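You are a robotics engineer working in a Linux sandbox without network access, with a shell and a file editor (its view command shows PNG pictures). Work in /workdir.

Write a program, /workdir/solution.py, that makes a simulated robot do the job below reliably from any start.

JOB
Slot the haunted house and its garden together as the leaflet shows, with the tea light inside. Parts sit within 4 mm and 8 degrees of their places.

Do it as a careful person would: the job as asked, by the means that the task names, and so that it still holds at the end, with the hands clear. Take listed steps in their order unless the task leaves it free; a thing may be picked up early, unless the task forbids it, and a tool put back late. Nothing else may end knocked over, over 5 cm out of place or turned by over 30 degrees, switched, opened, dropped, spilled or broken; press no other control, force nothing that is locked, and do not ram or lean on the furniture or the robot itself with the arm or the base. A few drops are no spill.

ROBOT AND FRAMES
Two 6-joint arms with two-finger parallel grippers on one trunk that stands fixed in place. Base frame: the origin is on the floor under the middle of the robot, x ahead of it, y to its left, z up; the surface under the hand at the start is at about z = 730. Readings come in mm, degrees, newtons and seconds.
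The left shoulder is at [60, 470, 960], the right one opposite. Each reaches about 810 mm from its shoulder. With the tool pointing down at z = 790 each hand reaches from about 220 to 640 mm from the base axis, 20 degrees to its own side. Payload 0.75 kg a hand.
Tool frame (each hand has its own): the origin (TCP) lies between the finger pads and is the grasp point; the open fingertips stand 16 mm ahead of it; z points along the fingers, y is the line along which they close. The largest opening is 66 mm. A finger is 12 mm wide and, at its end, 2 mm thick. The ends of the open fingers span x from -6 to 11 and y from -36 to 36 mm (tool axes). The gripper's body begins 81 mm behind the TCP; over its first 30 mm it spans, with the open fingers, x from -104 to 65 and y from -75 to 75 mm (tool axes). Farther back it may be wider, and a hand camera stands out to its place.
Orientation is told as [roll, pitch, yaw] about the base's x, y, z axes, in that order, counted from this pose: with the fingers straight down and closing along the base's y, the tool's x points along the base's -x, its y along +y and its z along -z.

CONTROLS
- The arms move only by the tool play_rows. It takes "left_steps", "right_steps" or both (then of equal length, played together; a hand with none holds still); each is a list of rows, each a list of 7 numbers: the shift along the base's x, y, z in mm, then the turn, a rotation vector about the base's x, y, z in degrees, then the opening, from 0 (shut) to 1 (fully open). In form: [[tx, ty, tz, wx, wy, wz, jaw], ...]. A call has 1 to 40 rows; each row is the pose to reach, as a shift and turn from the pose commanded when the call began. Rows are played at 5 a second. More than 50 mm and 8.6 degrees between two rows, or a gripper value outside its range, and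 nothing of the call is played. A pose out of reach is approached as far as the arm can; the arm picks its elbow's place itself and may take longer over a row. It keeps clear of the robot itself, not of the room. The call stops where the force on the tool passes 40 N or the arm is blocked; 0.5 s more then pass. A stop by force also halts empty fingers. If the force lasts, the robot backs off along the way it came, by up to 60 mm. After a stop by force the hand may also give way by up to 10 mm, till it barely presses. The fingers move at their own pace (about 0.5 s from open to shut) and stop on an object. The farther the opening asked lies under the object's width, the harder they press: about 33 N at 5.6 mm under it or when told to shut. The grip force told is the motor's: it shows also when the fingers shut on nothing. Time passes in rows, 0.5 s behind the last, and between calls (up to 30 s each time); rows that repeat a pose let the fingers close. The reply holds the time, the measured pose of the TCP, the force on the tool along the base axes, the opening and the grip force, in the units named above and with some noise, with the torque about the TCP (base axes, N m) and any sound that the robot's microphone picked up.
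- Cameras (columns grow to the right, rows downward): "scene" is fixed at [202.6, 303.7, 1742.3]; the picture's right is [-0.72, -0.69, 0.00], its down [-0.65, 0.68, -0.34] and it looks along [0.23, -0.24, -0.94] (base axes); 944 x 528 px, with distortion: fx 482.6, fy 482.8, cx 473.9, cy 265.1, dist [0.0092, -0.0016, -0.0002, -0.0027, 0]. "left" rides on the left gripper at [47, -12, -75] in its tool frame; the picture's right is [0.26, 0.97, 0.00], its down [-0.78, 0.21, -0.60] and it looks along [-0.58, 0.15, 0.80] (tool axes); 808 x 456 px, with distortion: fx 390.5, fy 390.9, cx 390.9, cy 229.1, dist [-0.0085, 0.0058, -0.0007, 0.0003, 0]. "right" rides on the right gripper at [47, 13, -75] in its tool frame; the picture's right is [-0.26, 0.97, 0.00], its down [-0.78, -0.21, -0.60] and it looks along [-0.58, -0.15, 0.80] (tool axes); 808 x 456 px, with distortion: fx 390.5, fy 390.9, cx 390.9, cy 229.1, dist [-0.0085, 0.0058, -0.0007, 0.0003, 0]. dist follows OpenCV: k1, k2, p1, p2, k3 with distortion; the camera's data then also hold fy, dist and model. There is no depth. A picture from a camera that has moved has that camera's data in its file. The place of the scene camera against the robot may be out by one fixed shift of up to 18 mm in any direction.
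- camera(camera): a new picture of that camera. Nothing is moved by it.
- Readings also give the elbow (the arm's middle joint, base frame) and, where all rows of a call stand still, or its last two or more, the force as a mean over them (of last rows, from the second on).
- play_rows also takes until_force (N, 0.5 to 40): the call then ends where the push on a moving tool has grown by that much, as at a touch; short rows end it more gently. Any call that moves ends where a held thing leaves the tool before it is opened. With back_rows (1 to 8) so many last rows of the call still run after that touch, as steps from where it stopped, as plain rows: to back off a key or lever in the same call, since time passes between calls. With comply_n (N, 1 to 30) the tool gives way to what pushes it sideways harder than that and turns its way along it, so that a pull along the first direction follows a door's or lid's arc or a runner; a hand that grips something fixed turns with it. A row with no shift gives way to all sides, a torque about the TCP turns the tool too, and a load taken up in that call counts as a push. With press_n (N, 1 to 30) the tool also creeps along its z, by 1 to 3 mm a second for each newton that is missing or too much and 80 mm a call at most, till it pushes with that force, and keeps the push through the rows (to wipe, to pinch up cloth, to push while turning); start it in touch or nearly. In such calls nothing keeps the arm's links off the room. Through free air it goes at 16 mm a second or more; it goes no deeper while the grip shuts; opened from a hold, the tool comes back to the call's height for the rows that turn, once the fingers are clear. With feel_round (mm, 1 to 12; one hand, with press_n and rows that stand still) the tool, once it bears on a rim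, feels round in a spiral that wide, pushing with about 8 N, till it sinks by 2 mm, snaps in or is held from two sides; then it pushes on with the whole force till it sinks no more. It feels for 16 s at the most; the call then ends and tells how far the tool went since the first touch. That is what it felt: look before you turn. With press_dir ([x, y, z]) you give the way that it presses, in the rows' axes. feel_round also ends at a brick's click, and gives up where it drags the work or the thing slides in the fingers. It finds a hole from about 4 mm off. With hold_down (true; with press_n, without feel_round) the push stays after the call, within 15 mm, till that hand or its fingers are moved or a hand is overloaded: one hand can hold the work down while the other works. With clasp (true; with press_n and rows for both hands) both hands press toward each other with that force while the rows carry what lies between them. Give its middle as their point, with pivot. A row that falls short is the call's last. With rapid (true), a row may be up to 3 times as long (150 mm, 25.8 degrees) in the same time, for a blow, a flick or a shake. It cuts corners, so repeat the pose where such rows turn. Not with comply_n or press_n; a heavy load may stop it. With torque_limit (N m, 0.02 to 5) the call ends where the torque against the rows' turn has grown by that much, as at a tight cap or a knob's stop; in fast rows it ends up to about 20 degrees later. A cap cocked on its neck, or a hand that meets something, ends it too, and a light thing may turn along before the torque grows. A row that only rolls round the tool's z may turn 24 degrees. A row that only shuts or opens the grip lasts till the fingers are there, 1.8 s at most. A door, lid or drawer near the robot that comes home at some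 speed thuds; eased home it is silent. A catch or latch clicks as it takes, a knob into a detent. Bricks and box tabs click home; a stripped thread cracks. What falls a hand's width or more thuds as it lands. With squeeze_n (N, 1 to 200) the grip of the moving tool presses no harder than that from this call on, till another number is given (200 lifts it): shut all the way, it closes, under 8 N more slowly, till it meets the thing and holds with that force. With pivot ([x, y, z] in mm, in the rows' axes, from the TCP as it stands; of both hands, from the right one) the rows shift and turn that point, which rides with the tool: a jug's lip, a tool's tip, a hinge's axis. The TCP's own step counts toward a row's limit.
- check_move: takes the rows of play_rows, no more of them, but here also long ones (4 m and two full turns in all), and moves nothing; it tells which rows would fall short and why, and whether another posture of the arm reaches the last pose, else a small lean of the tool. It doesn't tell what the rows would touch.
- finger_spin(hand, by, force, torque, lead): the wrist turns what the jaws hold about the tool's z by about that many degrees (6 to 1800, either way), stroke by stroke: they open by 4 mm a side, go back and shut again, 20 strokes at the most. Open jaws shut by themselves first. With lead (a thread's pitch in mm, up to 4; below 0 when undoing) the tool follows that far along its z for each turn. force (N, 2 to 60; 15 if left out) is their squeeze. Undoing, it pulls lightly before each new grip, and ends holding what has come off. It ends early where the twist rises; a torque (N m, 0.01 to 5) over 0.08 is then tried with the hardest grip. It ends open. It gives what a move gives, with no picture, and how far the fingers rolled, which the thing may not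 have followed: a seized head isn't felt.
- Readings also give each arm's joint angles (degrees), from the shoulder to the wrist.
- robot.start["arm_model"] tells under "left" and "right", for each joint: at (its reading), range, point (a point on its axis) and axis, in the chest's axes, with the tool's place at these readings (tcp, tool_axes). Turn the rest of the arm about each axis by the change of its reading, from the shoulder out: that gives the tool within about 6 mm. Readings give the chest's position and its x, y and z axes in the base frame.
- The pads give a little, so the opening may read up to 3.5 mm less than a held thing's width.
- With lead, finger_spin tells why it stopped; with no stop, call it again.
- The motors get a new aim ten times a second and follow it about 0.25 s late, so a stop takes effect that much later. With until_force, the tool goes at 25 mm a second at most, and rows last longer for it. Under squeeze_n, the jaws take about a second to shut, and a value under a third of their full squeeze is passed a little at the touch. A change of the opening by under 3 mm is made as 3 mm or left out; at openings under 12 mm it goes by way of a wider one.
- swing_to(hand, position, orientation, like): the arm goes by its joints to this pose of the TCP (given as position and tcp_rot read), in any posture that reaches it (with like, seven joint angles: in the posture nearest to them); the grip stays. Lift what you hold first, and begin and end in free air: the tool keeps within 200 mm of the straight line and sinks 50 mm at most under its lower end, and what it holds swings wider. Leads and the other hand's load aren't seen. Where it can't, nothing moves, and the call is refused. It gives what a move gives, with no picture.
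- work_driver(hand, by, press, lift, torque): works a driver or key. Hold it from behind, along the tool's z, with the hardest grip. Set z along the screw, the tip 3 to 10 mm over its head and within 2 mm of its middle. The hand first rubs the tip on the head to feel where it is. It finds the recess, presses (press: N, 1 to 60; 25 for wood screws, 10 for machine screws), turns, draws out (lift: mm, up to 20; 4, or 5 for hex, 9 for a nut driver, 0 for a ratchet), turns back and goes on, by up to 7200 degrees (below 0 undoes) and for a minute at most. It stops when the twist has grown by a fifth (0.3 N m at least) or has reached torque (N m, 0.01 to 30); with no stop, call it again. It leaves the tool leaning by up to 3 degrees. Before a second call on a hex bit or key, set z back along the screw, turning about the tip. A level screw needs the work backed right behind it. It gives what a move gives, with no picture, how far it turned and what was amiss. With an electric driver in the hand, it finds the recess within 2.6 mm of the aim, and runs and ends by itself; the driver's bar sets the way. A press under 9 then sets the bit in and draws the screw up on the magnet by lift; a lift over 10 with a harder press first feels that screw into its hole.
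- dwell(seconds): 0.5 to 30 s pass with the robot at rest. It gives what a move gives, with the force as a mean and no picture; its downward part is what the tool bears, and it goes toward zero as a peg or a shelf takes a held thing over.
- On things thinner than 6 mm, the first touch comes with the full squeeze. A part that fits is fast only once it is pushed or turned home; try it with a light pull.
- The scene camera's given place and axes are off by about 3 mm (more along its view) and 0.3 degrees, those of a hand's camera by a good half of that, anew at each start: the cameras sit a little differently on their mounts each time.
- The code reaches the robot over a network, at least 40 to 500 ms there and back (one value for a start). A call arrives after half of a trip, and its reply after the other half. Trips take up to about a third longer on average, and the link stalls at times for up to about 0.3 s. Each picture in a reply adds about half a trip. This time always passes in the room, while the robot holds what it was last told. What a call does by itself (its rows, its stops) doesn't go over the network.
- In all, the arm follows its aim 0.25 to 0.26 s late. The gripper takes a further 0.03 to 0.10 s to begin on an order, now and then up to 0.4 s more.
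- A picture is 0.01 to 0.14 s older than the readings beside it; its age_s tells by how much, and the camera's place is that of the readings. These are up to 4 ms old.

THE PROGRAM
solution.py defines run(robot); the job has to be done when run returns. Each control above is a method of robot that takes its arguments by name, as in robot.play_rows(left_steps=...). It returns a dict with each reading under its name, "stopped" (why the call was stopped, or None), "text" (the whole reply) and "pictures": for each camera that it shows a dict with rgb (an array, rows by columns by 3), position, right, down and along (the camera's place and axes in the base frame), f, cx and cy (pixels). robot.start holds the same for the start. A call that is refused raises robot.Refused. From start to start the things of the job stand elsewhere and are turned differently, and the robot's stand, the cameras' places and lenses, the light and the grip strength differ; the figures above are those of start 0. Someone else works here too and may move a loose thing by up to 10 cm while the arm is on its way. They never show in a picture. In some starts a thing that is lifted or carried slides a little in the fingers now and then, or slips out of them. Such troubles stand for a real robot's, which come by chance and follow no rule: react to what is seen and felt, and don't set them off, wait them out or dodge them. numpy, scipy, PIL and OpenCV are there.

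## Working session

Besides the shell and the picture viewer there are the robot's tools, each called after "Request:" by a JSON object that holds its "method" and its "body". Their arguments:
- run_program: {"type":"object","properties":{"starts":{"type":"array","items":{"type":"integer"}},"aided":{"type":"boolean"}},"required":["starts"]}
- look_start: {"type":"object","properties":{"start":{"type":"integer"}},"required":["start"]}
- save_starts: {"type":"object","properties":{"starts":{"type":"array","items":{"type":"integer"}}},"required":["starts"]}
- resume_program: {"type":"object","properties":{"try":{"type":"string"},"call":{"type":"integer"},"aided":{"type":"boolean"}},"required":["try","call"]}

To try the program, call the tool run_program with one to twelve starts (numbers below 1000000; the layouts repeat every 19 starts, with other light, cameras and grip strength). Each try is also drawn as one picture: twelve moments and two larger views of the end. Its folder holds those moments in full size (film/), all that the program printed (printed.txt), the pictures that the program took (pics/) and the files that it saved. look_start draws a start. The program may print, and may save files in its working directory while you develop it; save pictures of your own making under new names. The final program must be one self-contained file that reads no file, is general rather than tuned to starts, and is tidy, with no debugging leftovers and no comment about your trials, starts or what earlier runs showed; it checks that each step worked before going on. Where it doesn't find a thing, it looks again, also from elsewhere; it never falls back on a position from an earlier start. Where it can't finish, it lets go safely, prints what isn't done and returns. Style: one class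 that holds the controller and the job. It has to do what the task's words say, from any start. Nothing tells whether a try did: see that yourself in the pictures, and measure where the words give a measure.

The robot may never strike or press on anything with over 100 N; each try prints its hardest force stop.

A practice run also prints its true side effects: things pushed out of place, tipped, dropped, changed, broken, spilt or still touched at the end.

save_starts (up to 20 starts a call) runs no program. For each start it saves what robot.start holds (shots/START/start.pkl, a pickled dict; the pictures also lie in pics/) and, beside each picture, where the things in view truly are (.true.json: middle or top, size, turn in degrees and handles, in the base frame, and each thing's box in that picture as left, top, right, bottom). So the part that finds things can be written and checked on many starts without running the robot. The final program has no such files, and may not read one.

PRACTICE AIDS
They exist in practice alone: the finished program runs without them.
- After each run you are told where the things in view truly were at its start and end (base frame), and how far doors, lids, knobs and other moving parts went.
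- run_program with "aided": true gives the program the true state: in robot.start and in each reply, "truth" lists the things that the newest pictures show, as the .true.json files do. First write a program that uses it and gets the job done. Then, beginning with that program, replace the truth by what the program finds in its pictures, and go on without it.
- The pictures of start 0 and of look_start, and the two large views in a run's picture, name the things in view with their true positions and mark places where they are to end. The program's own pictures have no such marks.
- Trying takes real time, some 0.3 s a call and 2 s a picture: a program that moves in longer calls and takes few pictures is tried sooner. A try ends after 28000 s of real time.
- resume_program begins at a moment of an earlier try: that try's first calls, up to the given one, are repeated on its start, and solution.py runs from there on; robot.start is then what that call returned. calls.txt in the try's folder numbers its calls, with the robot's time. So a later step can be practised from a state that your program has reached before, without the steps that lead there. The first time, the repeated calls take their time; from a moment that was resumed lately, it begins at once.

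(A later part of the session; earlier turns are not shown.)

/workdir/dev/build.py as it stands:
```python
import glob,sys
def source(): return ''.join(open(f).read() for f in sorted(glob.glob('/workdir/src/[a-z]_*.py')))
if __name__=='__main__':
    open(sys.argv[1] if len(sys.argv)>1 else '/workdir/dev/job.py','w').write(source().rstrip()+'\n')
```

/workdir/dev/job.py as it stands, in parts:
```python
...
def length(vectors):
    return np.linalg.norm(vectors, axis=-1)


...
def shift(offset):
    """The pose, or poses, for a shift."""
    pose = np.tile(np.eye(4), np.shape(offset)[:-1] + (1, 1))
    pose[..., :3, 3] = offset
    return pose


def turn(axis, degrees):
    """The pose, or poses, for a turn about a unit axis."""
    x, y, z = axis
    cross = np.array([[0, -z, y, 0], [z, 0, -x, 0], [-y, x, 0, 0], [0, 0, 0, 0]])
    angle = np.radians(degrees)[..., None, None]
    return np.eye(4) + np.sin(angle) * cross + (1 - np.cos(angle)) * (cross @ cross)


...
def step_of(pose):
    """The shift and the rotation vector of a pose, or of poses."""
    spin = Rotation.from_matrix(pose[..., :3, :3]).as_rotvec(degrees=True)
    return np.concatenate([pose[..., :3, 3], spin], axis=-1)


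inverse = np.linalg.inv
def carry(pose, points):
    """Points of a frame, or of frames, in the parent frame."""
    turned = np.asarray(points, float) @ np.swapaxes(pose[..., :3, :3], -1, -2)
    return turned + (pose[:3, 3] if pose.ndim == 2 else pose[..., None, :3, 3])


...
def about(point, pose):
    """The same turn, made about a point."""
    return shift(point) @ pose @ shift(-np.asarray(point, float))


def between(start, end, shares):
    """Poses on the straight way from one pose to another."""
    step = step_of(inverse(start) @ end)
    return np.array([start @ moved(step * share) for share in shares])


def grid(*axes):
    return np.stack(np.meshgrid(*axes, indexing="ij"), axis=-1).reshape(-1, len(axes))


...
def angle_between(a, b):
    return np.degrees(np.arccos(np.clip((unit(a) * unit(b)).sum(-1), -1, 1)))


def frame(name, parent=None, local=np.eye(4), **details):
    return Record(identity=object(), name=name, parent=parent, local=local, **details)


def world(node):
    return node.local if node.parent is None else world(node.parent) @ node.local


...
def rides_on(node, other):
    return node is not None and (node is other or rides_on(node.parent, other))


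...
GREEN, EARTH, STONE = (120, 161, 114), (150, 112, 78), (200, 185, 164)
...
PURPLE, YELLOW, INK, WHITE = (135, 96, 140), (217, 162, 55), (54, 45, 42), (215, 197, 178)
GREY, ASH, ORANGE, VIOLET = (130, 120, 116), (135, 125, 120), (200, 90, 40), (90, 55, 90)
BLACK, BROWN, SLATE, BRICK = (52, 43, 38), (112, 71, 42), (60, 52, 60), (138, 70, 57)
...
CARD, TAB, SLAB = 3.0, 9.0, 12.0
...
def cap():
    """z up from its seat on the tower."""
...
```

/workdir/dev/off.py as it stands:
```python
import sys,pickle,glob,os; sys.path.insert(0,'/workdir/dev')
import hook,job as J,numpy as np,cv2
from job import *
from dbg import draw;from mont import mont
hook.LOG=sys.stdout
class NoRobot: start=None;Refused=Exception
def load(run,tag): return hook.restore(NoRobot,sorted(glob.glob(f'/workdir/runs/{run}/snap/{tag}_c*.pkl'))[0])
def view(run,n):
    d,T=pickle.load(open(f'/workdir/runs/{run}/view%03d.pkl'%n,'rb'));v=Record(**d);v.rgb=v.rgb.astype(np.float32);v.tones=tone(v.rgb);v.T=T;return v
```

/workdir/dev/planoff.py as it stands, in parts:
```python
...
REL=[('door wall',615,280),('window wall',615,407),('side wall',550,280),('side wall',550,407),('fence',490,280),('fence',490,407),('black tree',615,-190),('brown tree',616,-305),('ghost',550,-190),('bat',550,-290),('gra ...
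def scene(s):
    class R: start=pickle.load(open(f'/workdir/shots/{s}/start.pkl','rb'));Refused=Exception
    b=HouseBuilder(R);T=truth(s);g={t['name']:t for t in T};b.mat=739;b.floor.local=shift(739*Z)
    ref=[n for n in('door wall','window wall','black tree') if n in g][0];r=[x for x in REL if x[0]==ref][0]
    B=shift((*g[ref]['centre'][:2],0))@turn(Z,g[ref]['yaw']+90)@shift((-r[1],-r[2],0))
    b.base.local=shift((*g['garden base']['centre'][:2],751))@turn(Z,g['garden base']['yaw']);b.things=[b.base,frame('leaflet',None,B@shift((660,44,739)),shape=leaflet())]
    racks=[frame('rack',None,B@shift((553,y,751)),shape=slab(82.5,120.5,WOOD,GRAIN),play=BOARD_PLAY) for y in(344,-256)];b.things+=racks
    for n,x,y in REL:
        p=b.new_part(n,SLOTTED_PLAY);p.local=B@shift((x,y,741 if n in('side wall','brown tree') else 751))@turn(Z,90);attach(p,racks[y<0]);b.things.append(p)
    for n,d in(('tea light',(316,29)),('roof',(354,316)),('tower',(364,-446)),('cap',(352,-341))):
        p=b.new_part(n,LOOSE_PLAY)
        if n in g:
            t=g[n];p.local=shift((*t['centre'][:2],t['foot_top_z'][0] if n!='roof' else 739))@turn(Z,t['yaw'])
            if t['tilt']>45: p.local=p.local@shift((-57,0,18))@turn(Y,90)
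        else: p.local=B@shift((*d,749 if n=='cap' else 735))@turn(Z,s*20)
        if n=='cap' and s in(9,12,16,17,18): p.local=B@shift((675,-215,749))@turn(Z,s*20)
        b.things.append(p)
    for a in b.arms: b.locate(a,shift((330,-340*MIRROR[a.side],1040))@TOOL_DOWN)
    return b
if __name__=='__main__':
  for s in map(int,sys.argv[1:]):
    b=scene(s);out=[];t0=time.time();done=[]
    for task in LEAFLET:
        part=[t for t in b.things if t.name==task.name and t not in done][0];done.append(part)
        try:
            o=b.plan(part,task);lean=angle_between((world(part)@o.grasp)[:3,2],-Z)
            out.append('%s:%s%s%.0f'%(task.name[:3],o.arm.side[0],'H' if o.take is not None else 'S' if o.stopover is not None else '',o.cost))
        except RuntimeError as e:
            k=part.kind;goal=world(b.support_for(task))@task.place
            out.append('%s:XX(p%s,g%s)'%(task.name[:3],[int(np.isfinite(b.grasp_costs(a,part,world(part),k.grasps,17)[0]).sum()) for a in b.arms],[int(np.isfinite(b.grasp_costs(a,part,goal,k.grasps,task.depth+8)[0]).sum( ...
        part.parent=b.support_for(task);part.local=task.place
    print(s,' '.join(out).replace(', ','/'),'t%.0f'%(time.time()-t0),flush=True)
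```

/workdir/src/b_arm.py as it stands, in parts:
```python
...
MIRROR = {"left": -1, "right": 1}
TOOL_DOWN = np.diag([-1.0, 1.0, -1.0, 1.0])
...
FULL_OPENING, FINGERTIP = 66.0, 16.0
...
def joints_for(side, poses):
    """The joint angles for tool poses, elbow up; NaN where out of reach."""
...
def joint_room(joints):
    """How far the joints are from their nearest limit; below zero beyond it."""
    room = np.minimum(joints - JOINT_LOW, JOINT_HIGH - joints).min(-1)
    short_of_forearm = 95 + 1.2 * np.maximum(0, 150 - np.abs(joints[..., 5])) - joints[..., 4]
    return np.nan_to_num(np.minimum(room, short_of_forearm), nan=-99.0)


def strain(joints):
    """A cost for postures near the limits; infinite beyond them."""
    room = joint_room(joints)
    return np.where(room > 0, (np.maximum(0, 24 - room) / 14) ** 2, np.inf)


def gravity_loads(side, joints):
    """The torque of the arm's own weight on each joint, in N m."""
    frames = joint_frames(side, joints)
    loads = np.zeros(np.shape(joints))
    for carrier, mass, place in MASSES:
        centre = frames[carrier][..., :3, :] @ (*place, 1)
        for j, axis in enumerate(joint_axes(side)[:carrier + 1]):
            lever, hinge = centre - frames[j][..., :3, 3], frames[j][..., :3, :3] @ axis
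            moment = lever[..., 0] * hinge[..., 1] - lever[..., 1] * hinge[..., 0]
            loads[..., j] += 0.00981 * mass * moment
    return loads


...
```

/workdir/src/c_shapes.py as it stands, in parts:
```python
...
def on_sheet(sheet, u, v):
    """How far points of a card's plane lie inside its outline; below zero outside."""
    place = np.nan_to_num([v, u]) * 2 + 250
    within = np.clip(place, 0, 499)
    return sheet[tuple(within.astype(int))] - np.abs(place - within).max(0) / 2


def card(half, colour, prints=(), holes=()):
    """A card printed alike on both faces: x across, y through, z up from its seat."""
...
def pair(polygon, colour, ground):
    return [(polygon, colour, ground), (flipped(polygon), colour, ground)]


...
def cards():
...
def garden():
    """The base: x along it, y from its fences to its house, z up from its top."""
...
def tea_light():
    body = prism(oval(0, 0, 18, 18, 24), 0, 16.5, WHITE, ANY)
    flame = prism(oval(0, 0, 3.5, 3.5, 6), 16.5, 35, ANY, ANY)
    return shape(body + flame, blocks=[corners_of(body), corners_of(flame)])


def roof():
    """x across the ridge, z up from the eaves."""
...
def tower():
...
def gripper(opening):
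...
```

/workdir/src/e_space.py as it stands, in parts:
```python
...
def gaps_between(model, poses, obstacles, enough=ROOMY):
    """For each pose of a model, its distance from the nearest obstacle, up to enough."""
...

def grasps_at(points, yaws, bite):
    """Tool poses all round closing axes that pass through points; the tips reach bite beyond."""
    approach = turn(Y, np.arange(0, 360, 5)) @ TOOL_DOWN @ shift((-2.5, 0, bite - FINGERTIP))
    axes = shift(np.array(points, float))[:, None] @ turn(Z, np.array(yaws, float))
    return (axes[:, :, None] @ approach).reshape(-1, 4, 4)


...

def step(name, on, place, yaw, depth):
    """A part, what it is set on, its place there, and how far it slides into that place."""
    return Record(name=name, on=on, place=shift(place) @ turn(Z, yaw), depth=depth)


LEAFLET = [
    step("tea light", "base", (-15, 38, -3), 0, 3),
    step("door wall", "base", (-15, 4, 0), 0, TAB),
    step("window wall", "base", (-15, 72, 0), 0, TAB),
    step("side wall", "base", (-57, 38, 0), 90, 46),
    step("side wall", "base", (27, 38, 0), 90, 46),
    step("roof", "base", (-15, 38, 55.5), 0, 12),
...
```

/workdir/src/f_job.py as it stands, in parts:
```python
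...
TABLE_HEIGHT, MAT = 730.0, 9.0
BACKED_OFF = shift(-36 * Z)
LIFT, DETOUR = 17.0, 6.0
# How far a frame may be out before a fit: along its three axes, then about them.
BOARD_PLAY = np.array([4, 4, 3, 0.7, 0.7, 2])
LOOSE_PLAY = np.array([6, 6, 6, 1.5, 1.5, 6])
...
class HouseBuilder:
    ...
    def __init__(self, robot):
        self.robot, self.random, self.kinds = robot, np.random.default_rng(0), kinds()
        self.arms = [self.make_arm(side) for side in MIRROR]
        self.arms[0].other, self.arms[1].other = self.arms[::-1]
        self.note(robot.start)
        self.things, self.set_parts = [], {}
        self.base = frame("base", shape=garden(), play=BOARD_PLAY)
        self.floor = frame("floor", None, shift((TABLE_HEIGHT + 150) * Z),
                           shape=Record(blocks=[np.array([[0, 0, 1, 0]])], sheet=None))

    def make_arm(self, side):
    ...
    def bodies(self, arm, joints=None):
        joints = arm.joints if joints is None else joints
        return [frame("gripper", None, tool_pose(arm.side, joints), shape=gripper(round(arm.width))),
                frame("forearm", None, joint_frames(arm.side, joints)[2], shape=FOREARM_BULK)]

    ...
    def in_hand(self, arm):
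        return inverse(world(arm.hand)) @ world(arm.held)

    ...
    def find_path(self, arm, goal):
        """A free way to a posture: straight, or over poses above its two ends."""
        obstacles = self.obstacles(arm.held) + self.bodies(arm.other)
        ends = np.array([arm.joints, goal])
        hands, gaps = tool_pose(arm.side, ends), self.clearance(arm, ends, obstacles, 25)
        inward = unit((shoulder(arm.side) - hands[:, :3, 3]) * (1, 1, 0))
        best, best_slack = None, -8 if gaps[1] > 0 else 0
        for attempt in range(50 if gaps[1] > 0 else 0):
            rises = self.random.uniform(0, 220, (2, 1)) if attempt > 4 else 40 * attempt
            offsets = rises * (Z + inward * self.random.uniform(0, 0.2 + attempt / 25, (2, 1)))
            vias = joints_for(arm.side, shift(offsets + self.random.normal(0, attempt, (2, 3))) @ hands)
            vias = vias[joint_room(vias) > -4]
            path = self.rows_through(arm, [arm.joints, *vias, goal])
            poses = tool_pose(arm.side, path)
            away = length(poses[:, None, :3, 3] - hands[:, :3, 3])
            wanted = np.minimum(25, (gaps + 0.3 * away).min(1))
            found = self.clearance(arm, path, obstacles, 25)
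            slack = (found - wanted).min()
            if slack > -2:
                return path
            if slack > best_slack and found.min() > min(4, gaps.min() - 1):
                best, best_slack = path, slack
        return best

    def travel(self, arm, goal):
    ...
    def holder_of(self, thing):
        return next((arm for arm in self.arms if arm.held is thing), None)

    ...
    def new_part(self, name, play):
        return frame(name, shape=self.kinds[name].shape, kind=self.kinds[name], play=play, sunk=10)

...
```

```bash
cd /workdir; for s in 9 12 16 17 18 5 6 15; do echo == $s; grep -E " T (base|rack|leaflet|cap|tower|roof|tea)" runs/016_start$s/trace.txt | cut -c12- | tr -s ' ' | tr '\n' ';'; echo; done; grep -E "R (tower|cap)" runs/016_start6/trace.txt | cut -c1-120 | head -20
```

```text
== 9
 T base [463.8 -19.6 751.6 0. 0. 175.5]; T leaflet [661.8 -3.3 743.6 -0.4 -0.2 -0.2]; T rack [556. 296.2 750.4 -0.2 -0.1 0.1]; T roof [379.6 336.2 740.5 -0.4 0.4 -69. ]; T rack [ 558. -303.1 750.8 0.2 -0.5 0.1]; T cap [ 680.2 -305.6 751.9 -0.9 0.1 -16. ]; T tea light [ 327. -212.1 740.9 -0.3 -0. -0.4]; T tower [ 368. -403.6 740.5 -0.1 0.2 16.6];
== 12
 T base [470.3 50.5 752.8 -0. -0. -92.8]; T leaflet [644.7 37.2 740.5 -0.1 0.1 -2.8]; T tea light [321.3 -10.6 739.2 0.1 -0.4 0.3]; T rack [550.4 347.7 755.6 0.6 0.5 -2.5]; T roof [379.8 439. 739.8 -0.1 -0.2 -45.6]; T rack [ 523.4 -252.8 754.1 -0.3 0.1 -2.9]; T tower [ 307.5 -269.3 740.6 -0.1 0.2 -41.5]; T cap [ 661.1 -208.9 751.2 -0.1 0.3 9.2];
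== 16
 T base [486.1 43.9 749.2 -0. -0. -90.4]; T leaflet [658.5 42.5 742. -0.1 0.2 -0.4]; T tea light [522.9 60.3 735.5 0.3 0.3 -0.5]; T rack [555.3 344.9 747.8 0.3 0.3 -0.3]; T roof [375.5 272.5 735.5 0.1 0.2 19. ]; T rack [ 553.5 -257.4 748.6 -0.1 -0.1 -0.4]; T cap [ 681.9 -219.2 748.1 0.1 1.5 16. ]; T tower [ 355.2 -322.8 737.4 0. 0. 47.8];
== 17
 T base [ 479.2 -107.2 753.4 0. 0. -89.9]; T leaflet [ 650.6 -108. 745.9 0.1 -0.1 0.2]; T rack [ 545.8 -407.8 751.9 0. 0.1 0.2]; T tower [ 378.9 -373.8 740.5 1. -0. -47.9]; T cap [ 700.2 -404. 749.7 0.1 0.2 46.6]; T rack [547.4 192.9 754.4 0.1 -0.2 0.2]; T roof [364. 178.1 740.8 0.2 0.1 -24.8]; T tea light [ 309.7 -230.7 739.7 -0. 0.3 0.1];
== 18
 T base [ 477.5 -102.1 750.9 -0. -0. -90.5]; T rack [ 544.4 -403.1 752.6 -0. 0.1 -0.6]; T tea light [ 294.4 -279.9 739. -0.1 0. -0.2]; T leaflet [ 655.6 -103.5 738.8 -0.4 -0. -0.9]; T rack [545.6 198.7 750.2 0.1 0.3 -0.5]; T roof [391.7 300.3 737.3 -3.1 -1.8 -86.7]; T tower [ 345.9 -375.2 747.3 -0.6 -2.3 -45.1]; T cap [ 698.1 -457.9 748.4 -0.1 -0.3 15.2];
== 5
 T base [455.2 -49.7 748. 0. 0. -89.5]; T leaflet [634.6 -39.3 733.4 -0.3 0.2 0.2]; T rack [ 525.6 -351.2 748. -0.1 0.4 0.6]; T rack [520.9 252.4 746.5 0.6 -0.1 0.7]; T tea light [301.8 45.1 734.7 0.1 0.1 -0.8]; T cap [ 335. -327. 744.6 0.4 0.6 -10.4]; T roof [350.1 291.9 735.5 -0.3 0.1 71.9]; T tower [ 390.6 -508.7 749.4 59.5 76.3 -59.1];
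== 6
 T base [ 467.1 -109.7 752.6 0. 0. -89.8]; T leaflet [ 223. -272.4 742.7 -0.1 0.5 -0.6]; T rack [ 533.8 -411.7 756. -0.3 1.5 0.1]; T tea light [ 413.2 -319.5 738.7 0.1 -0. 0.7]; T rack [533.4 191. 754.5 0.6 0.1 0.4]; T roof [347.8 183.4 740.2 0. -0.1 38.1];
== 15
 T base [482.1 51.7 753.4 -0. -0. -90.7]; T leaflet [657.8 43.5 739.6 0.3 0.3 -0.5]; T rack [551.7 351.9 754. 0.8 0.7 -0.6]; T tea light [518.6 67.7 740.6 0.3 0.2 0. ]; T rack [ 546.8 -249.6 754. -0.1 -0. -0.7]; T cap [ 453.6 -439.5 741.3 0.7 -0.1 -8.8]; T tower [ 670. -346.5 743. -0.5 0.2 -29.2]; T roof [347.1 343.7 740. -0.2 -0.1 72.6];
   205 c51   R tower [18] 0.37 [ 391.8 -553.   758.9   57.6   77.7  -58.4]
   205 c51   R tower [20] 0.48 [ 390.3 -559.4  754.9   56.8   77.5  -58. ]
   205 c51   R tower [21] 0.50 [ 389.2 -558.   756.9   57.1   77.   -57.4]
   381 c73   R tower [32] 0.29 [ 379.6 -555.   759.9   57.1   77.5  -56.1]
   425 c85   R tower [38] 0.33 [ 387.2 -564.6  753.3   58.2   76.4  -54.2]
   437 c89   R tower [40] 0.43 [ 387.9 -565.1  748.1   56.3   77.3  -56.4]
   512 c119   R tower [55] 0.25 [559.3  49.9 738.2  -2.7  -0.6  -7.4]
   577 c135   R tower [63] 0.53 [ 388.7 -564.   753.    57.2   76.9  -56.9]
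   607 c143   R tower [67] 0.37 [ 389.2 -565.6  752.4   57.1   76.2  -56.5]
   612 c145   R tower [68] 0.48 [ 389.3 -566.8  751.    56.2   75.9  -57. ]
```

View /workdir/runs/016_start6/film.png

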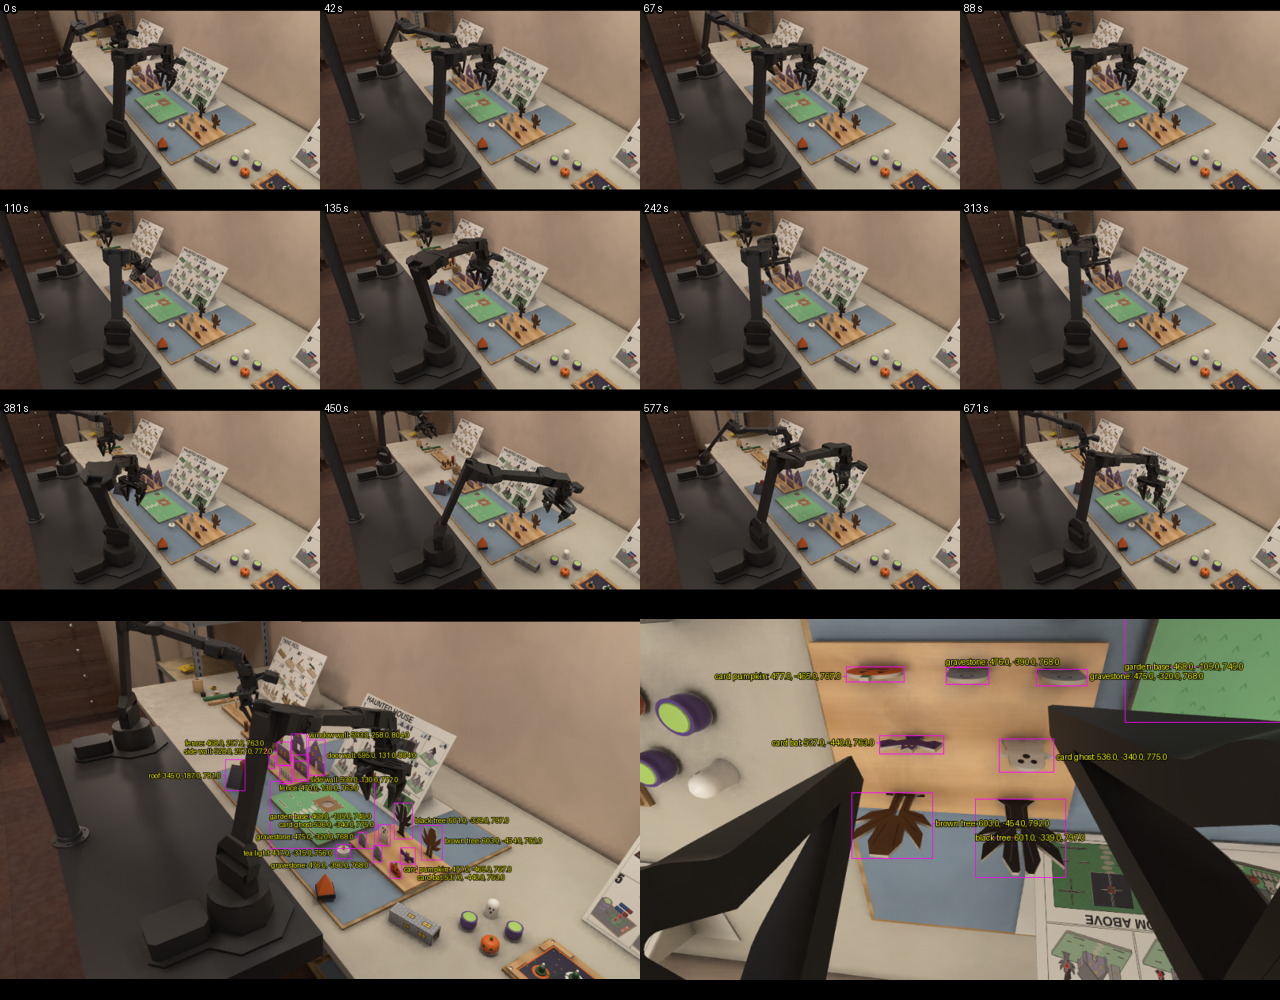

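```bash
cd /workdir
python3 - <<'E'
s=open('src/b_arm.py').read()
a=s.index('def strain(');b=s.index('def gravity_loads')
s=s[:a]+'''def strain(joints):
    """A cost for postures near the limits; infinite well beyond them."""
    room = joint_room(joints)
    cost = (np.maximum(0, 24 - room) / 14) ** 2 + (np.maximum(0, 5 - room) / 3) ** 2
    return np.where(room > -4, cost, np.inf)


'''+s[b:]
open('src/b_arm.py','w').write(s)
s=open('src/e_space.py').read()
a=s.index('def grasps_at(')
s=s[:a]+'''def crowding(hands, rise, opening, obstacles):
    """A cost for how near a gripper comes to things as it rises from each pose."""
    gaps = np.full(len(hands), 11.5)
    for height in np.linspace(0, rise, 2 + int(rise / 25)):
        free = gaps > 0
        gaps[free] = np.minimum(gaps[free], gaps_between(
            gripper(opening), shift(height * Z) @ hands[free], obstacles, 11.5))
    return np.where(gaps > 0, 12 / (np.abs(gaps) + 0.5) - 1, np.inf)


def awkwardness(side, hands, rise):
    """A cost for an arm's postures as it rises from each pose."""
    low, high = (strain(joints_for(side, shift(height * Z) @ hands)) for height in (0, rise))
    return low + 0.3 * high + (angle_between(hands[:, :3, 2], -Z) / 50) ** 2


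def varied(poses, costs, count):
    """The indices of the cheapest poses, leaving out those much like a cheaper one."""
    order = np.argsort(costs)[:np.isfinite(costs).sum()]
    cells = np.c_[poses[order, :3, 3] / 8, poses[order, :3, 2] * 6, poses[order, :3, 0]].round()
    return order[np.sort(np.unique(cells, axis=0, return_index=True)[1])][:count]


def grasps_at(points, yaws, bite, leans=np.arange(0, 360, 5)):
    """Tool poses round closing axes that pass through points; the tips reach bite beyond."""
    approach = turn(Y, leans) @ TOOL_DOWN @ shift((-2.5, 0, bite - FINGERTIP))
    axes = shift(np.array(points, float))[:, None] @ turn(Z, np.array(yaws, float))
    return (axes[:, :, None] @ approach).reshape(-1, 4, 4)


def card_grasps(model):
    """The grasps by a card's faces that have enough of it between the pads, and their costs."""
    pitch = max(4.0, model.radius / 12)
    points = grid(np.arange(-13, 14) * pitch, [0], np.arange(-4, 115, pitch))
    grasps = grasps_at(points[on_sheet(model.sheet, points[:, 0], points[:, 2]) > 1], [0], 5)

    def covered(across, along):
        spots = carry(grasps, grid(across, [0], along))
        return (on_sheet(model.sheet, spots[..., 0], spots[..., 2]) > 0).mean(1)

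    pads, tips = covered((-2.5, 2.5, 7.5), range(-3, 16, 3)), covered((-2.5, 2.5, 7.5), (10, 14))
    good = (pads > 0.48) & (tips > 0.8) & (covered([2.5], (-10, -30)) == 0)
    centres = carry(grasps, [(2.5, 0, 8)])[:, 0]
    costs = 5 * (1 - pads) ** 2 + length(centres - model.middle) / 80 + np.abs(centres[:, 0]) / 25
    return grasps[good], costs[good]


def kind(model, turns, width, grasps, costs=0, key=None):
    """What parts of one kind share. It looks alike after each of so many turns about its z."""
    opening = min(FULL_OPENING, round(width + 16))
    free = gaps_between(gripper(opening), grasps, [frame("part", shape=model)], 8) > 5
    return Record(shape=model, turns=turn(Z, np.arange(turns) * 360 / turns), width=width, key=key,
                  opening=opening, snug=round(width + 5), grasps=grasps[free],
                  costs=(costs + np.zeros(len(grasps)))[free])


def kinds():
    def stacked(heights, yaws=(0,), bite=6):
        return grasps_at([(0, 0, z) for z in heights], yaws, bite)

    found = {name: kind(model, 2, CARD, *card_grasps(model)) for name, model in cards().items()}
    found["tea light"] = kind(tea_light(), 24, 36, stacked((10, 12), bite=5))
    found["roof"] = kind(roof(), 2, 20, stacked((74, 78), (0, 90), 8), key=BRICK)
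    found["tower"] = kind(tower(), 4, 36, stacked(range(20, 105, 12), bite=9), key=YELLOW)
    found["cap"] = kind(cap(), 4, 44.4, stacked((6, 8)), key=ORANGE)
    leans = np.arange(-40, 41, 5)
    rims = np.vstack([grasps_at([(-142.25, 50, -1.5)], (90, 270), 3.5, leans),
                      grasps_at([(-116, 84.25, -1.5)], (0, 180), 3.5, leans)])
    found["base"] = Record(shape=garden(), turns=turn(Z, [0.0]), width=15.5, key=GREEN, opening=46,
                           snug=46, grasps=rims, costs=np.zeros(len(rims)))
    return found


def is_card(thing):
    return thing.shape.sheet is not None


def give_of(part, seated):
    """How a grasp may be off a part's true pose: a card leans in its slot, a loose solid
    swivels in the closing fingers."""
    if is_card(part):
        return about(-TAB / 2 * Z, turn(X, np.array([0, -2.5, 2.5])))
    return turn(Z, np.array([0.0] if seated or len(part.kind.turns) != 4 else [0, -14, 14]))


'''+s[s.index('def step(name'):]
open('src/e_space.py','w').write(s)
E
cat > src/g_job.py <<'E'
    # ---- choosing grasps

    def holds(self, part, pose, grasps, task=None):
        """For each arm: what grasps cost for lifting a part from a pose, or for setting it there
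        in a task, and how the part is best turned for each. Infinite where the arm can't."""
        gives = give_of(part, bool(task))
        twists = (part.kind.turns[:, None] @ gives).reshape(-1, 4, 4)
        rise, opening = (task.depth + HOVER, part.kind.snug) if task else (LIFT, part.kind.opening)
        ground = min(self.mat, carry(pose, part.shape.cloud)[:, 2].min())
        obstacles = [floor_at(ground)] + self.obstacles(part)[1:]
        costs = np.full((2, len(twists), len(grasps)), np.inf)
        for k, twist in enumerate(twists):
            hands = pose @ twist @ grasps
            for arm, own in zip(self.arms, costs):
                own[k] = awkwardness(arm.side, hands, rise) + 2 * bool(k % len(gives))
            near = costs[:, k].min(0) < costs[:, :k].min(1, initial=np.inf).max(0)
            costs[:, k, near] += crowding(hands[near], max(rise, LIFT), opening, obstacles)
            costs[:, k, ~near] = np.inf
        return {arm.side: Record(costs=own.min(0), twists=twists[own.argmin(0)])
                for arm, own in zip(self.arms, costs)}

    def meeting_place(self, giver, part, held_by, taken_by):
        """The giver's posture for passing a part over in free air; None where there is none."""
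        taker, tries = giver.other, 5000
        poses = shift(self.random.uniform((280, -110, 950), (460, 110, 1090), (tries, 3)))
        poses[:, :3, :3] = Rotation.random(tries, self.random).as_matrix()
        postures = [joints_for(arm.side, poses @ grasp @ back)
                    for back in (np.eye(4), BACKED_OFF)
                    for arm, grasp in ((giver, held_by), (taker, taken_by))]
        costs = sum(strain(joints) + np.abs(joints[:, 3:]).sum(1) / 300 for joints in postures)
        for k in np.argsort(costs)[:min(12, np.isfinite(costs).sum())]:
            giving, taking = self.bodies(giver, postures[0][k]), self.bodies(taker, postures[1][k])
            gaps = [gaps_between(body.shape, body.local[None], self.obstacles(part) + others)[0]
                    for body, others in zip(giving + taking, (taking[1:], taking, [], []))]
            if min(gaps) > 30:
                return postures[0][k]
        return None

    def plan_handover(self, giver, part, grasps, costs, onward):
        """The cheapest pair of grasps that both hands can have on a part at once."""
        kind, best = part.kind, Record(cost=np.inf)
        usable = varied(kind.grasps, onward, 150)
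        takes = (kind.turns[:, None] @ kind.grasps[usable]).reshape(-1, 4, 4)
        for k in varied(grasps, costs, 150):
            totals = costs[k] + np.tile(onward[usable], len(kind.turns)) + DETOUR
            totals += np.maximum(0, 130 - angle_between(takes[:, :3, 2], grasps[k, :3, 2])) / 30
            hopeful = np.flatnonzero((totals < best.cost - 0.3)
                                     & (length(takes[:, :3, 3] - grasps[k, :3, 3]) > 22))
            holder = [frame("gripper", None, grasps[k], shape=gripper(kind.opening))]
            gaps = gaps_between(gripper(kind.opening), takes[hopeful], holder, 14)
            totals = np.where(gaps > 4, totals[hopeful] + (14 - gaps) ** 2 / 25, np.inf)
            if totals.min(initial=np.inf) < best.cost - 0.3:
                take = takes[hopeful[totals.argmin()]]
                posture = self.meeting_place(giver, part, grasps[k], take)
                if posture is not None:
                    best = Record(cost=totals.min(), index=k, way="handover", take=take,
                                  posture=posture)
        return best

    def plan_stopover(self, arm, part, grasps, costs, onward):
        """The cheapest free spot of the lawn where a solid part can stand to be taken anew."""
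        best, foot = Record(cost=np.inf), -part.shape.cloud[:, 2].min()
        others = [thing for thing in self.obstacles(part)[1:] if thing is not self.base]
        spots = shift(grid(np.arange(-100, 101, 25), np.arange(-60, 61, 30), [foot]))
        spots = spots @ turn(Z, self.random.uniform(0, 360, len(spots)))
        overhang = (np.abs(carry(spots, part.shape.cloud)[..., :2]) > (160, 110)).any((1, 2))
        spots = spots[(length(spots[:, :2, 3] - (-116, 50)) > 55) & ~overhang
                      & (gaps_between(part.shape, world(self.base) @ spots, others) > 14)]
        for spot in self.random.permutation(spots)[:16]:
            task = Record(name=part.name, on="base", place=spot, depth=0)
            pose = world(self.base) @ spot
            there = costs + self.holds(part, pose, grasps, task)[arm.side].costs + 1.5 * DETOUR
            if there.min() < best.cost:
                cost = there.min() + min((hold.costs + onward[side]).min() for side, hold
                                         in self.holds(part, pose, part.kind.grasps).items())
                if cost < best.cost:
                    best = Record(cost=cost, index=there.argmin(), way="stopover", task=task)
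        return best

    def plan(self, part, task):
        """The cheapest way on for a part: straight to its place, by a handover or by a stopover."""
        kind, holder, goal = part.kind, self.holder_of(part), self.goal_of(task)
        onward = {side: kind.costs + hold.costs
                  for side, hold in self.holds(part, goal, kind.grasps, task).items()}
        if holder:
            grasps = inverse(self.in_hand(holder))[None]
            starts = [(holder, grasps, np.zeros(1),
                       self.holds(part, goal, grasps, task)[holder.side].costs)]
        else:
            picks = self.holds(part, world(part), kind.grasps)
            starts = [(arm, picks[arm.side].twists @ kind.grasps, picks[arm.side].costs + kind.costs,
                       picks[arm.side].costs + onward[arm.side]) for arm in self.arms]
        best = min((Record(cost=straight.min(), index=straight.argmin(), way="straight", arm=arm)
                    for arm, _, _, straight in starts), key=lambda option: option.cost)
        for arm, grasps, costs, _ in starts:
            passed = np.minimum(onward[arm.other.side], kind.costs + onward[arm.side].min() + DETOUR)
            for method, aim, least in ((self.plan_handover, passed, passed.min() + DETOUR),
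                                       (self.plan_stopover, onward, 2 * DETOUR)):
                if costs.min() + least < best.cost and not (aim is onward and is_card(part)):
                    option = method(arm, part, grasps, costs, aim)
                    if option.cost < best.cost:
                        best, option.arm = option, arm
        if not holder:
            best.twist, best.grasp = picks[best.arm.side].twists[best.index], kind.grasps[best.index]
        return best

    def support_for(self, task):
        return next(thing for thing in self.things if thing.name == task.on)

    def goal_of(self, task):
        return world(self.support_for(task)) @ task.place

    # ---- choosing where the boards should lie

    def board_moves(self, board, turns):
        """The poses near a board's first one that it can slide to without meeting anything."""
        spots = [0 * Z] + [reach * turn(Z, yaw)[:3, 0] for reach in (NUDGE / 2, NUDGE)
                           for yaw in range(0, 360, 30)]
        poses = (shift(np.array(spots))[:, None] @ board.home @ turn(Z, np.array(turns, float)))
        others = [thing for thing in self.things if not rides_on(thing, board)]
        least = min(3, gaps_between(board.shape, board.local[None], others)[0] - 1)
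        return [pose for pose in poses.reshape(-1, 4, 4) if gaps_between(
            board.shape, between(board.local, pose, (0.3, 0.6, 1)), others).min() > least]

    def demands_on_base(self):
        """For each step of the leaflet: the hand's poses over the base that it could be done
        with, their costs, and what fetching the part would add for each arm."""
        built = [frame("base", shape=self.base.shape)]
        for task in LEAFLET:
            part = self.new_part(task.name, LOOSE_PLAY)
            part.local = next(thing.local for thing in built if thing.name == task.on) @ task.place
            gives, kind = give_of(part, True), part.kind
            hands = part.local @ kind.turns[:, None, None] @ gives[:, None] @ kind.grasps
            costs = kind.costs + 2 * (np.arange(len(gives)) > 0)[:, None] + 0 * hands[..., 0, 0]
            hands, costs = hands[hands[..., 2, 2] < -0.3], costs[hands[..., 2, 2] < -0.3]
            costs += crowding(hands, task.depth + HOVER, kind.snug, built + [floor_at(-SLAB)])
            some = varied(hands, costs, 300)
            source = next(thing for thing in self.things if thing.name == task.name)
            picks = (world(source) @ kind.turns[:, None] @ kind.grasps[::5]).reshape(-1, 4, 4)
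            picks = picks[picks[:, 2, 2] < -0.5]
            fetch = np.minimum(DETOUR, [awkwardness(side, picks, LIFT).min() for side in MIRROR])
            yield hands[some], costs[some], task.depth + HOVER, fetch - fetch.min()
            built.append(part)

    def best_base_pose(self):
        demands = list(self.demands_on_base())

        def cost(pose):
            each = [min((costs + awkwardness(side, pose @ hands, rise)).min(initial=40) + extra
                        for side, extra in zip(MIRROR, fetch))
                    for hands, costs, rise, fetch in demands]
            step = step_of(inverse(self.base.local) @ pose)
            return sum(each) + min(DETOUR, length(step)) + length(step[:3]) / 20 + abs(step[5]) / 8

        return min([self.base.local] + self.board_moves(self.base, range(-24, 25, 12)), key=cost)

    def best_rack_move(self, part, task, cost):
        """A pose for the rack nearest to a part that makes fetching it much easier, or None."""
        rack = min((thing for thing in self.things if thing.name == "rack"),
                   key=lambda thing: length(world(thing)[:3, 3] - world(part)[:3, 3]))
        pose, best = rack.local, (cost - DETOUR / 2, None)
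        if any(thing.parent is rack for thing in self.things):
            for rack.local in sorted(self.board_moves(rack, [0]), key=lambda move: move[0, 3])[:3]:
                best = min(best, (self.plan(part, task).cost, rack.local), key=lambda pair: pair[0])
        rack.local = pose
        return rack, best[1]

E
python3 - <<'E'
s=open('src/f_job.py').read()
s=s.replace("LIFT, DETOUR = 17.0, 6.0","LIFT, HOVER, NUDGE, DETOUR = 30.0, 8.0, 42.0, 6.0")
s=s.replace('''        self.base = frame("base", shape=garden(), play=BOARD_PLAY)
        self.floor = frame("floor", None, shift((TABLE_HEIGHT + 150) * Z),
                           shape=Record(blocks=[np.array([[0, 0, 1, 0]])], sheet=None))
''','''        self.base, self.floor = self.new_part("base", BOARD_PLAY), floor_at(TABLE_HEIGHT + 150)
''')
s=s.replace("play=play, sunk=10)","play=play)")
open('src/f_job.py','w').write(s)
s=open('src/e_space.py').read()
s=s.replace('''def crowding(''','''def floor_at(z):
    below = Record(blocks=[np.array([[0, 0, 1, 0]])], sheet=None)
    return frame("floor", None, shift(z * Z), shape=below)


def crowding(''')
open('src/e_space.py','w').write(s)
s=open('dev/planoff.py').read()
s=s.replace("        if n=='cap' and s in(9,12,16,17,18): p.local=B@shift((675,-215,749))@turn(Z,s*20)\n","        if (s,n) in KNOWN: k=KNOWN[s,n];p.local=shift((k[0],k[1],749 if n=='cap' else 739))@turn(Z,k[2])\n")
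s=s.replace("def scene(s)","KNOWN={(9,'cap'):(676,-308,-16),(12,'cap'):(667,-211,9),(16,'cap'):(680,-218,16),(17,'cap'):(706,-401,46),(18,'cap'):(695,-465,15),(15,'tower'):(669,-348,-29),(15,'cap'):(453,-441,-9),(9,'tower'):(364,-405,17),(12,'tower'):(313,-271,-41),(16,'tower'):(354,-322,48),(17,'tower'):(385,-371,-48),(5,'cap'):(333,-331,-10),(6,'cap'):(290,-450,20)}\ndef scene(s)")
s=s.replace("    return b\nif __name__","    for t in b.things: t.home=t.local\n    return b\nif __name__")
s=s[:s.index("if __name__")]+'''if __name__=='__main__':
  for s in map(int,sys.argv[1:]):
    b=scene(s);out=[];t0=time.time();done=[]
    for task in LEAFLET:
        part=[t for t in b.things if t.name==task.name and t not in done][0];done.append(part)
        if task.name=='door wall':
            t1=time.time();p=b.best_base_pose();out.append('[%s t%.0f]'%(np.r_[(p-b.base.local)[:2,3],step_of(inverse(b.base.local)@p)[5]].round().astype(int),time.time()-t1));b.base.local=p
        o=b.plan(part,task)
        if o.cost>9:
            pk=min(h.costs.min() for h in b.holds(part,world(part),part.kind.grasps).values())
            if pk>3.5:
                r,p=b.best_rack_move(part,task,o.cost)
                if p is not None: out.append('{%.0f %s}'%(o.cost,(p-r.local)[:2,3].round().astype(int)));r.local=p;o=b.plan(part,task)
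        if np.isfinite(o.cost): out.append('%s:%s%s%.0f'%(task.name[:3],o.arm.side[0],dict(straight='',handover='H',stopover='S')[o.way],o.cost))
        else:
            k=part.kind;out.append('%s:XX(p%s,g%s)'%(task.name[:3],*[[int(np.isfinite(h.costs).sum()) for h in H.values()] for H in(b.holds(part,world(part),k.grasps),b.holds(part,b.goal_of(task),k.grasps,task))]))
        part.parent=b.support_for(task);part.local=task.place
    print(s,' '.join(out).replace(', ','/'),'t%.0f'%(time.time()-t0),flush=True)
'''
open('dev/planoff.py','w').write(s)
E
python3 dev/build.py; (python3 dev/planoff.py 0 1 > /tmp/a.txt 2>&1 & python3 dev/planoff.py 9 11 > /tmp/b.txt 2>&1; wait; cat /tmp/a.txt /tmp/b.txt)
```

```text
0 tea:r13 [[-36 -21 -12] t12] doo:l1 win:l1 sid:l2 sid:l2 roo:l0 bat:r3 tow:r1 cap:r1 bla:rH17 bro:r10 gra:r7 gra:r7 pum:r5 gho:r1 fen:l2 fen:lH13 t46
1 tea:l5 [[-36 -21  24] t9] doo:l1 win:l1 sid:l2 sid:l5 roo:l0 bat:r3 tow:r4 cap:r7 bla:r2 bro:r2 gra:r1 gra:r0 pum:r7 gho:r5 fen:l0 fen:l2 t26
9 tea:r5 [[-36  21   0] t11] doo:l2 win:l4 sid:XX(p[1205/0],g[0/133]) sid:l4 roo:l1 bat:r1 tow:r1 {11 [-36  21]} cap:r4 bla:r1 bro:r2 gra:r3 gra:r1 pum:XX(p[0/716],g[56/0]) gho:rH18 fen:l2 fen:l0 t40
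11 tea:r9 [[-36 -21   0] t9] doo:XX(p[0/0],g[412/994]) {21 [-21 -36]} win:lH16 sid:lH20 sid:XX(p[1589/0],g[0/140]) roo:XX(p[54/0],g[0/68]) bat:r1 tow:r3 cap:r4 bla:r7 {9 [-42   0]} bro:r3 gra:r1 gra:r0 pum:r6 gho:r4 fen:l2 fen:lH11 t42
```

```bash
cd /workdir && python3 - <<'E'
s=open('src/e_space.py').read()
s=s.replace("cells = np.c_[poses[order, :3, 3] / 8, poses[order, :3, 2] * 6, poses[order, :3, 0]].round()","cells = np.c_[poses[order, :3, 3] / 10, poses[order, :3, 2] * 5, poses[order, :3, 0]].round()")
s=s.replace('''    step("door wall", "base", (-15, 4, 0), 0, TAB),
    step("window wall", "base", (-15, 72, 0), 0, TAB),
''','''    step("window wall", "base", (-15, 72, 0), 0, TAB),
    step("door wall", "base", (-15, 4, 0), 0, TAB),
''')
open('src/e_space.py','w').write(s)
s=open('src/g_job.py').read()
s=s.replace("usable = varied(kind.grasps, onward, 150)","usable = varied(kind.grasps, onward, 250)").replace("varied(grasps, costs, 150)","varied(grasps, costs, 600)")
a=s.index("    def plan_stopover");b=s.index("    def plan(self")
s=s[:a]+'''    def free_spots(self, part):
        """Poses in which a solid part could stand: on the lawn, or on the mat between things."""
        foot, base = -part.shape.cloud[:, 2].min(), world(self.base)
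        others = [thing for thing in self.obstacles(part)[1:] if thing is not self.base]
        lawn = grid(np.arange(-100, 101, 25), np.arange(-60, 61, 30), [foot])
        lawn = shift(carry(base, lawn[length(lawn[:, :2] - (-116, 50)) > 55]))
        homes = np.array([thing.home[:2, 3] for thing in self.things if thing.name != "leaflet"])
        pairs, shares = self.random.choice(homes, (2, 400)), self.random.uniform(0.2, 0.8, (400, 1))
        mat = shift(np.c_[shares * pairs[0] + (1 - shares) * pairs[1], np.full(400, self.mat + foot)])
        for spots, near in ((lawn, others), (mat, others + [self.base])):
            spots = spots @ turn(Z, self.random.uniform(0, 360, len(spots)))
            spots = spots[gaps_between(part.shape, spots, near) > 14]
            yield from sorted(spots, key=lambda spot: length(spot[:2, 3] - (300, 0)))[:8]

    def plan_stopover(self, arm, part, grasps, costs, onward):
        """The cheapest spot at which to put a solid part down, to take it anew."""
        best = Record(cost=np.inf)
        for spot in self.free_spots(part):
            task = Record(name=part.name, on="base", place=inverse(world(self.base)) @ spot, depth=0)
            there = costs + self.holds(part, spot, grasps, task)[arm.side].costs + 1.5 * DETOUR
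            if there.min() < best.cost:
                cost = there.min() + min((hold.costs + onward[side]).min() for side, hold
                                         in self.holds(part, spot, part.kind.grasps).items())
                if cost < best.cost:
                    best = Record(cost=cost, index=there.argmin(), way="stopover", task=task)
        return best

'''+s[b:]
open('src/g_job.py','w').write(s)
s=open('dev/planoff.py').read()
s=s.replace("part=[t for t in b.things if t.name==task.name and t not in done][0]","part=max([t for t in b.things if t.name==task.name and t not in done],key=lambda t:abs(world(t)[1,3]))").replace("task.name=='door wall'","task.name=='window wall'")
open('dev/planoff.py','w').write(s)
E
python3 dev/build.py; (python3 dev/planoff.py 0 2 3 4 5 6 7 8 > /tmp/a.txt 2>&1 & python3 dev/planoff.py 9 10 11 12 15 16 17 18 > /tmp/b.txt 2>&1; wait; cat /tmp/a.txt /tmp/b.txt)
```

```text
0 tea:r13 [[-36 -21 -12] t9] win:l1 doo:l1 sid:l2 sid:l2 roo:l0 bat:r3 tow:r1 cap:r1 bla:rH17 bro:r10 gra:r7 gra:r7 pum:r5 gho:r1 fen:l2 fen:lH13 t37
2 tea:r10 [[-36 -21  12] t8] win:l9 {11 [-18  10]} doo:l5 sid:lH19 sid:lH15 roo:lS9 bat:r2 tow:r3 cap:r4 bla:r2 bro:r3 gra:r1 gra:r0 pum:r6 gho:r4 fen:l1 fen:lH11 t36
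3 tea:l7 [[-36  21   0] t8] win:l1 doo:l1 sid:l2 sid:l4 roo:l0 bat:r4 tow:rH9 cap:rS10 bla:r3 bro:r3 gra:r1 gra:r0 pum:rH15 gho:rH12 fen:l0 fen:l1 t35
4 tea:r9 [[-36 -21  12] t9] win:l1 doo:l1 sid:l3 sid:lH14 roo:l1 bat:r1 tow:r3 cap:r4 bla:r1 bro:r2 gra:r1 gra:r0 pum:r6 gho:r4 fen:l0 fen:l3 t33
5 tea:r7 [[-42   0   0] t9] win:l3 doo:l2 sid:l4 sid:lH14 roo:l2 bat:r1 tow:r5 cap:r6 bla:r1 bro:r2 gra:r1 gra:r0 pum:r6 gho:r4 fen:l0 fen:l4 t34
6 tea:r5 [[-42   0  12] t12] win:l3 doo:l3 sid:lH14 sid:lH14 roo:lS9 bat:r0 tow:r1 cap:r2 bla:r1 bro:r2 gra:r1 gra:r0 pum:r5 gho:r3 fen:l1 fen:lH11 t41
7 tea:r5 [[-42   0   0] t10] win:l1 doo:l1 sid:lH14 sid:l3 roo:l1 bat:r0 tow:r0 cap:r1 bla:r7 bro:r5 gra:rH13 gra:rH13 pum:r7 gho:r1 fen:lH12 fen:l2 t42
8 tea:r6 [[-36  21   0] t17] win:l3 doo:l1 sid:l5 sid:l3 roo:l0 bat:r1 tow:r3 cap:r4 bla:r3 bro:r2 gra:r3 gra:r1 pum:rH23 gho:rH16 fen:l1 fen:l0 t41
9 tea:r5 [[-36  21   0] t11] win:l4 doo:l2 sid:lH15 sid:l4 roo:l1 bat:r1 tow:r1 {11 [-36  21]} cap:r4 bla:r1 bro:r2 gra:r3 gra:r1 pum:rH28 gho:rH18 fen:l2 fen:l0 t34
10 tea:l10 [[-36  21   0] t8] win:l7 doo:l7 sid:l3 sid:l9 roo:l0 bat:r7 tow:rH9 cap:rS10 bla:r9 bro:r6 gra:r2 gra:r1 pum:rH14 gho:rH13 fen:l0 fen:l1 t39
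11 tea:r9 [[-36 -21   0] t9] {21 [-21 -36]} win:lH16 doo:XX(p[0/0],g[329/994]) sid:lH18 sid:lH16 roo:lS9 bat:r1 tow:r3 cap:r4 bla:r7 {9 [-42   0]} bro:r3 gra:r1 gra:r0 pum:r6 gho:r4 fen:l2 fen:lH12 t36
12 tea:l7 [[-36  21   0] t9] win:l2 doo:l2 sid:l2 sid:l4 roo:l0 bat:r3 tow:rH9 {inf [-36  21]} cap:rS19 bla:r1 bro:r2 gra:r1 gra:r0 pum:rH15 gho:rH12 fen:l0 fen:l1 t48
15 tea:rS17 [[-42   0   0] t11] win:l2 doo:l1 sid:l2 sid:l5 roo:l0 bat:r3 tow:rH10 cap:rS10 bla:r3 bro:r2 gra:r1 gra:r0 pum:rH15 gho:rH12 fen:l0 fen:l1 t58
16 tea:l11 [[-42   0   0] t8] win:l2 doo:l1 sid:l2 sid:l5 roo:l0 bat:r3 tow:rH9 {inf [-36  21]} cap:rS16 bla:r2 bro:r2 gra:r1 gra:r0 pum:rH15 gho:rH12 fen:l0 fen:l1 t65
17 tea:r6 [[-42   0  12] t12] win:l5 doo:l5 sid:lH15 sid:lH14 roo:r4 bat:r1 tow:r1 {16 [-42   0]} cap:r5 bla:r0 bro:r2 gra:r1 gra:r0 pum:r5 gho:r3 fen:l1 fen:lH11 t53
18 tea:r5 [[-42   0  12] t12] win:l5 doo:l5 sid:lH14 sid:lH14 roo:lS9 bat:r0 tow:r1 cap:r3 bla:r1 bro:r2 gra:r1 gra:r0 pum:r5 gho:r3 fen:l1 fen:lH11 t45
```

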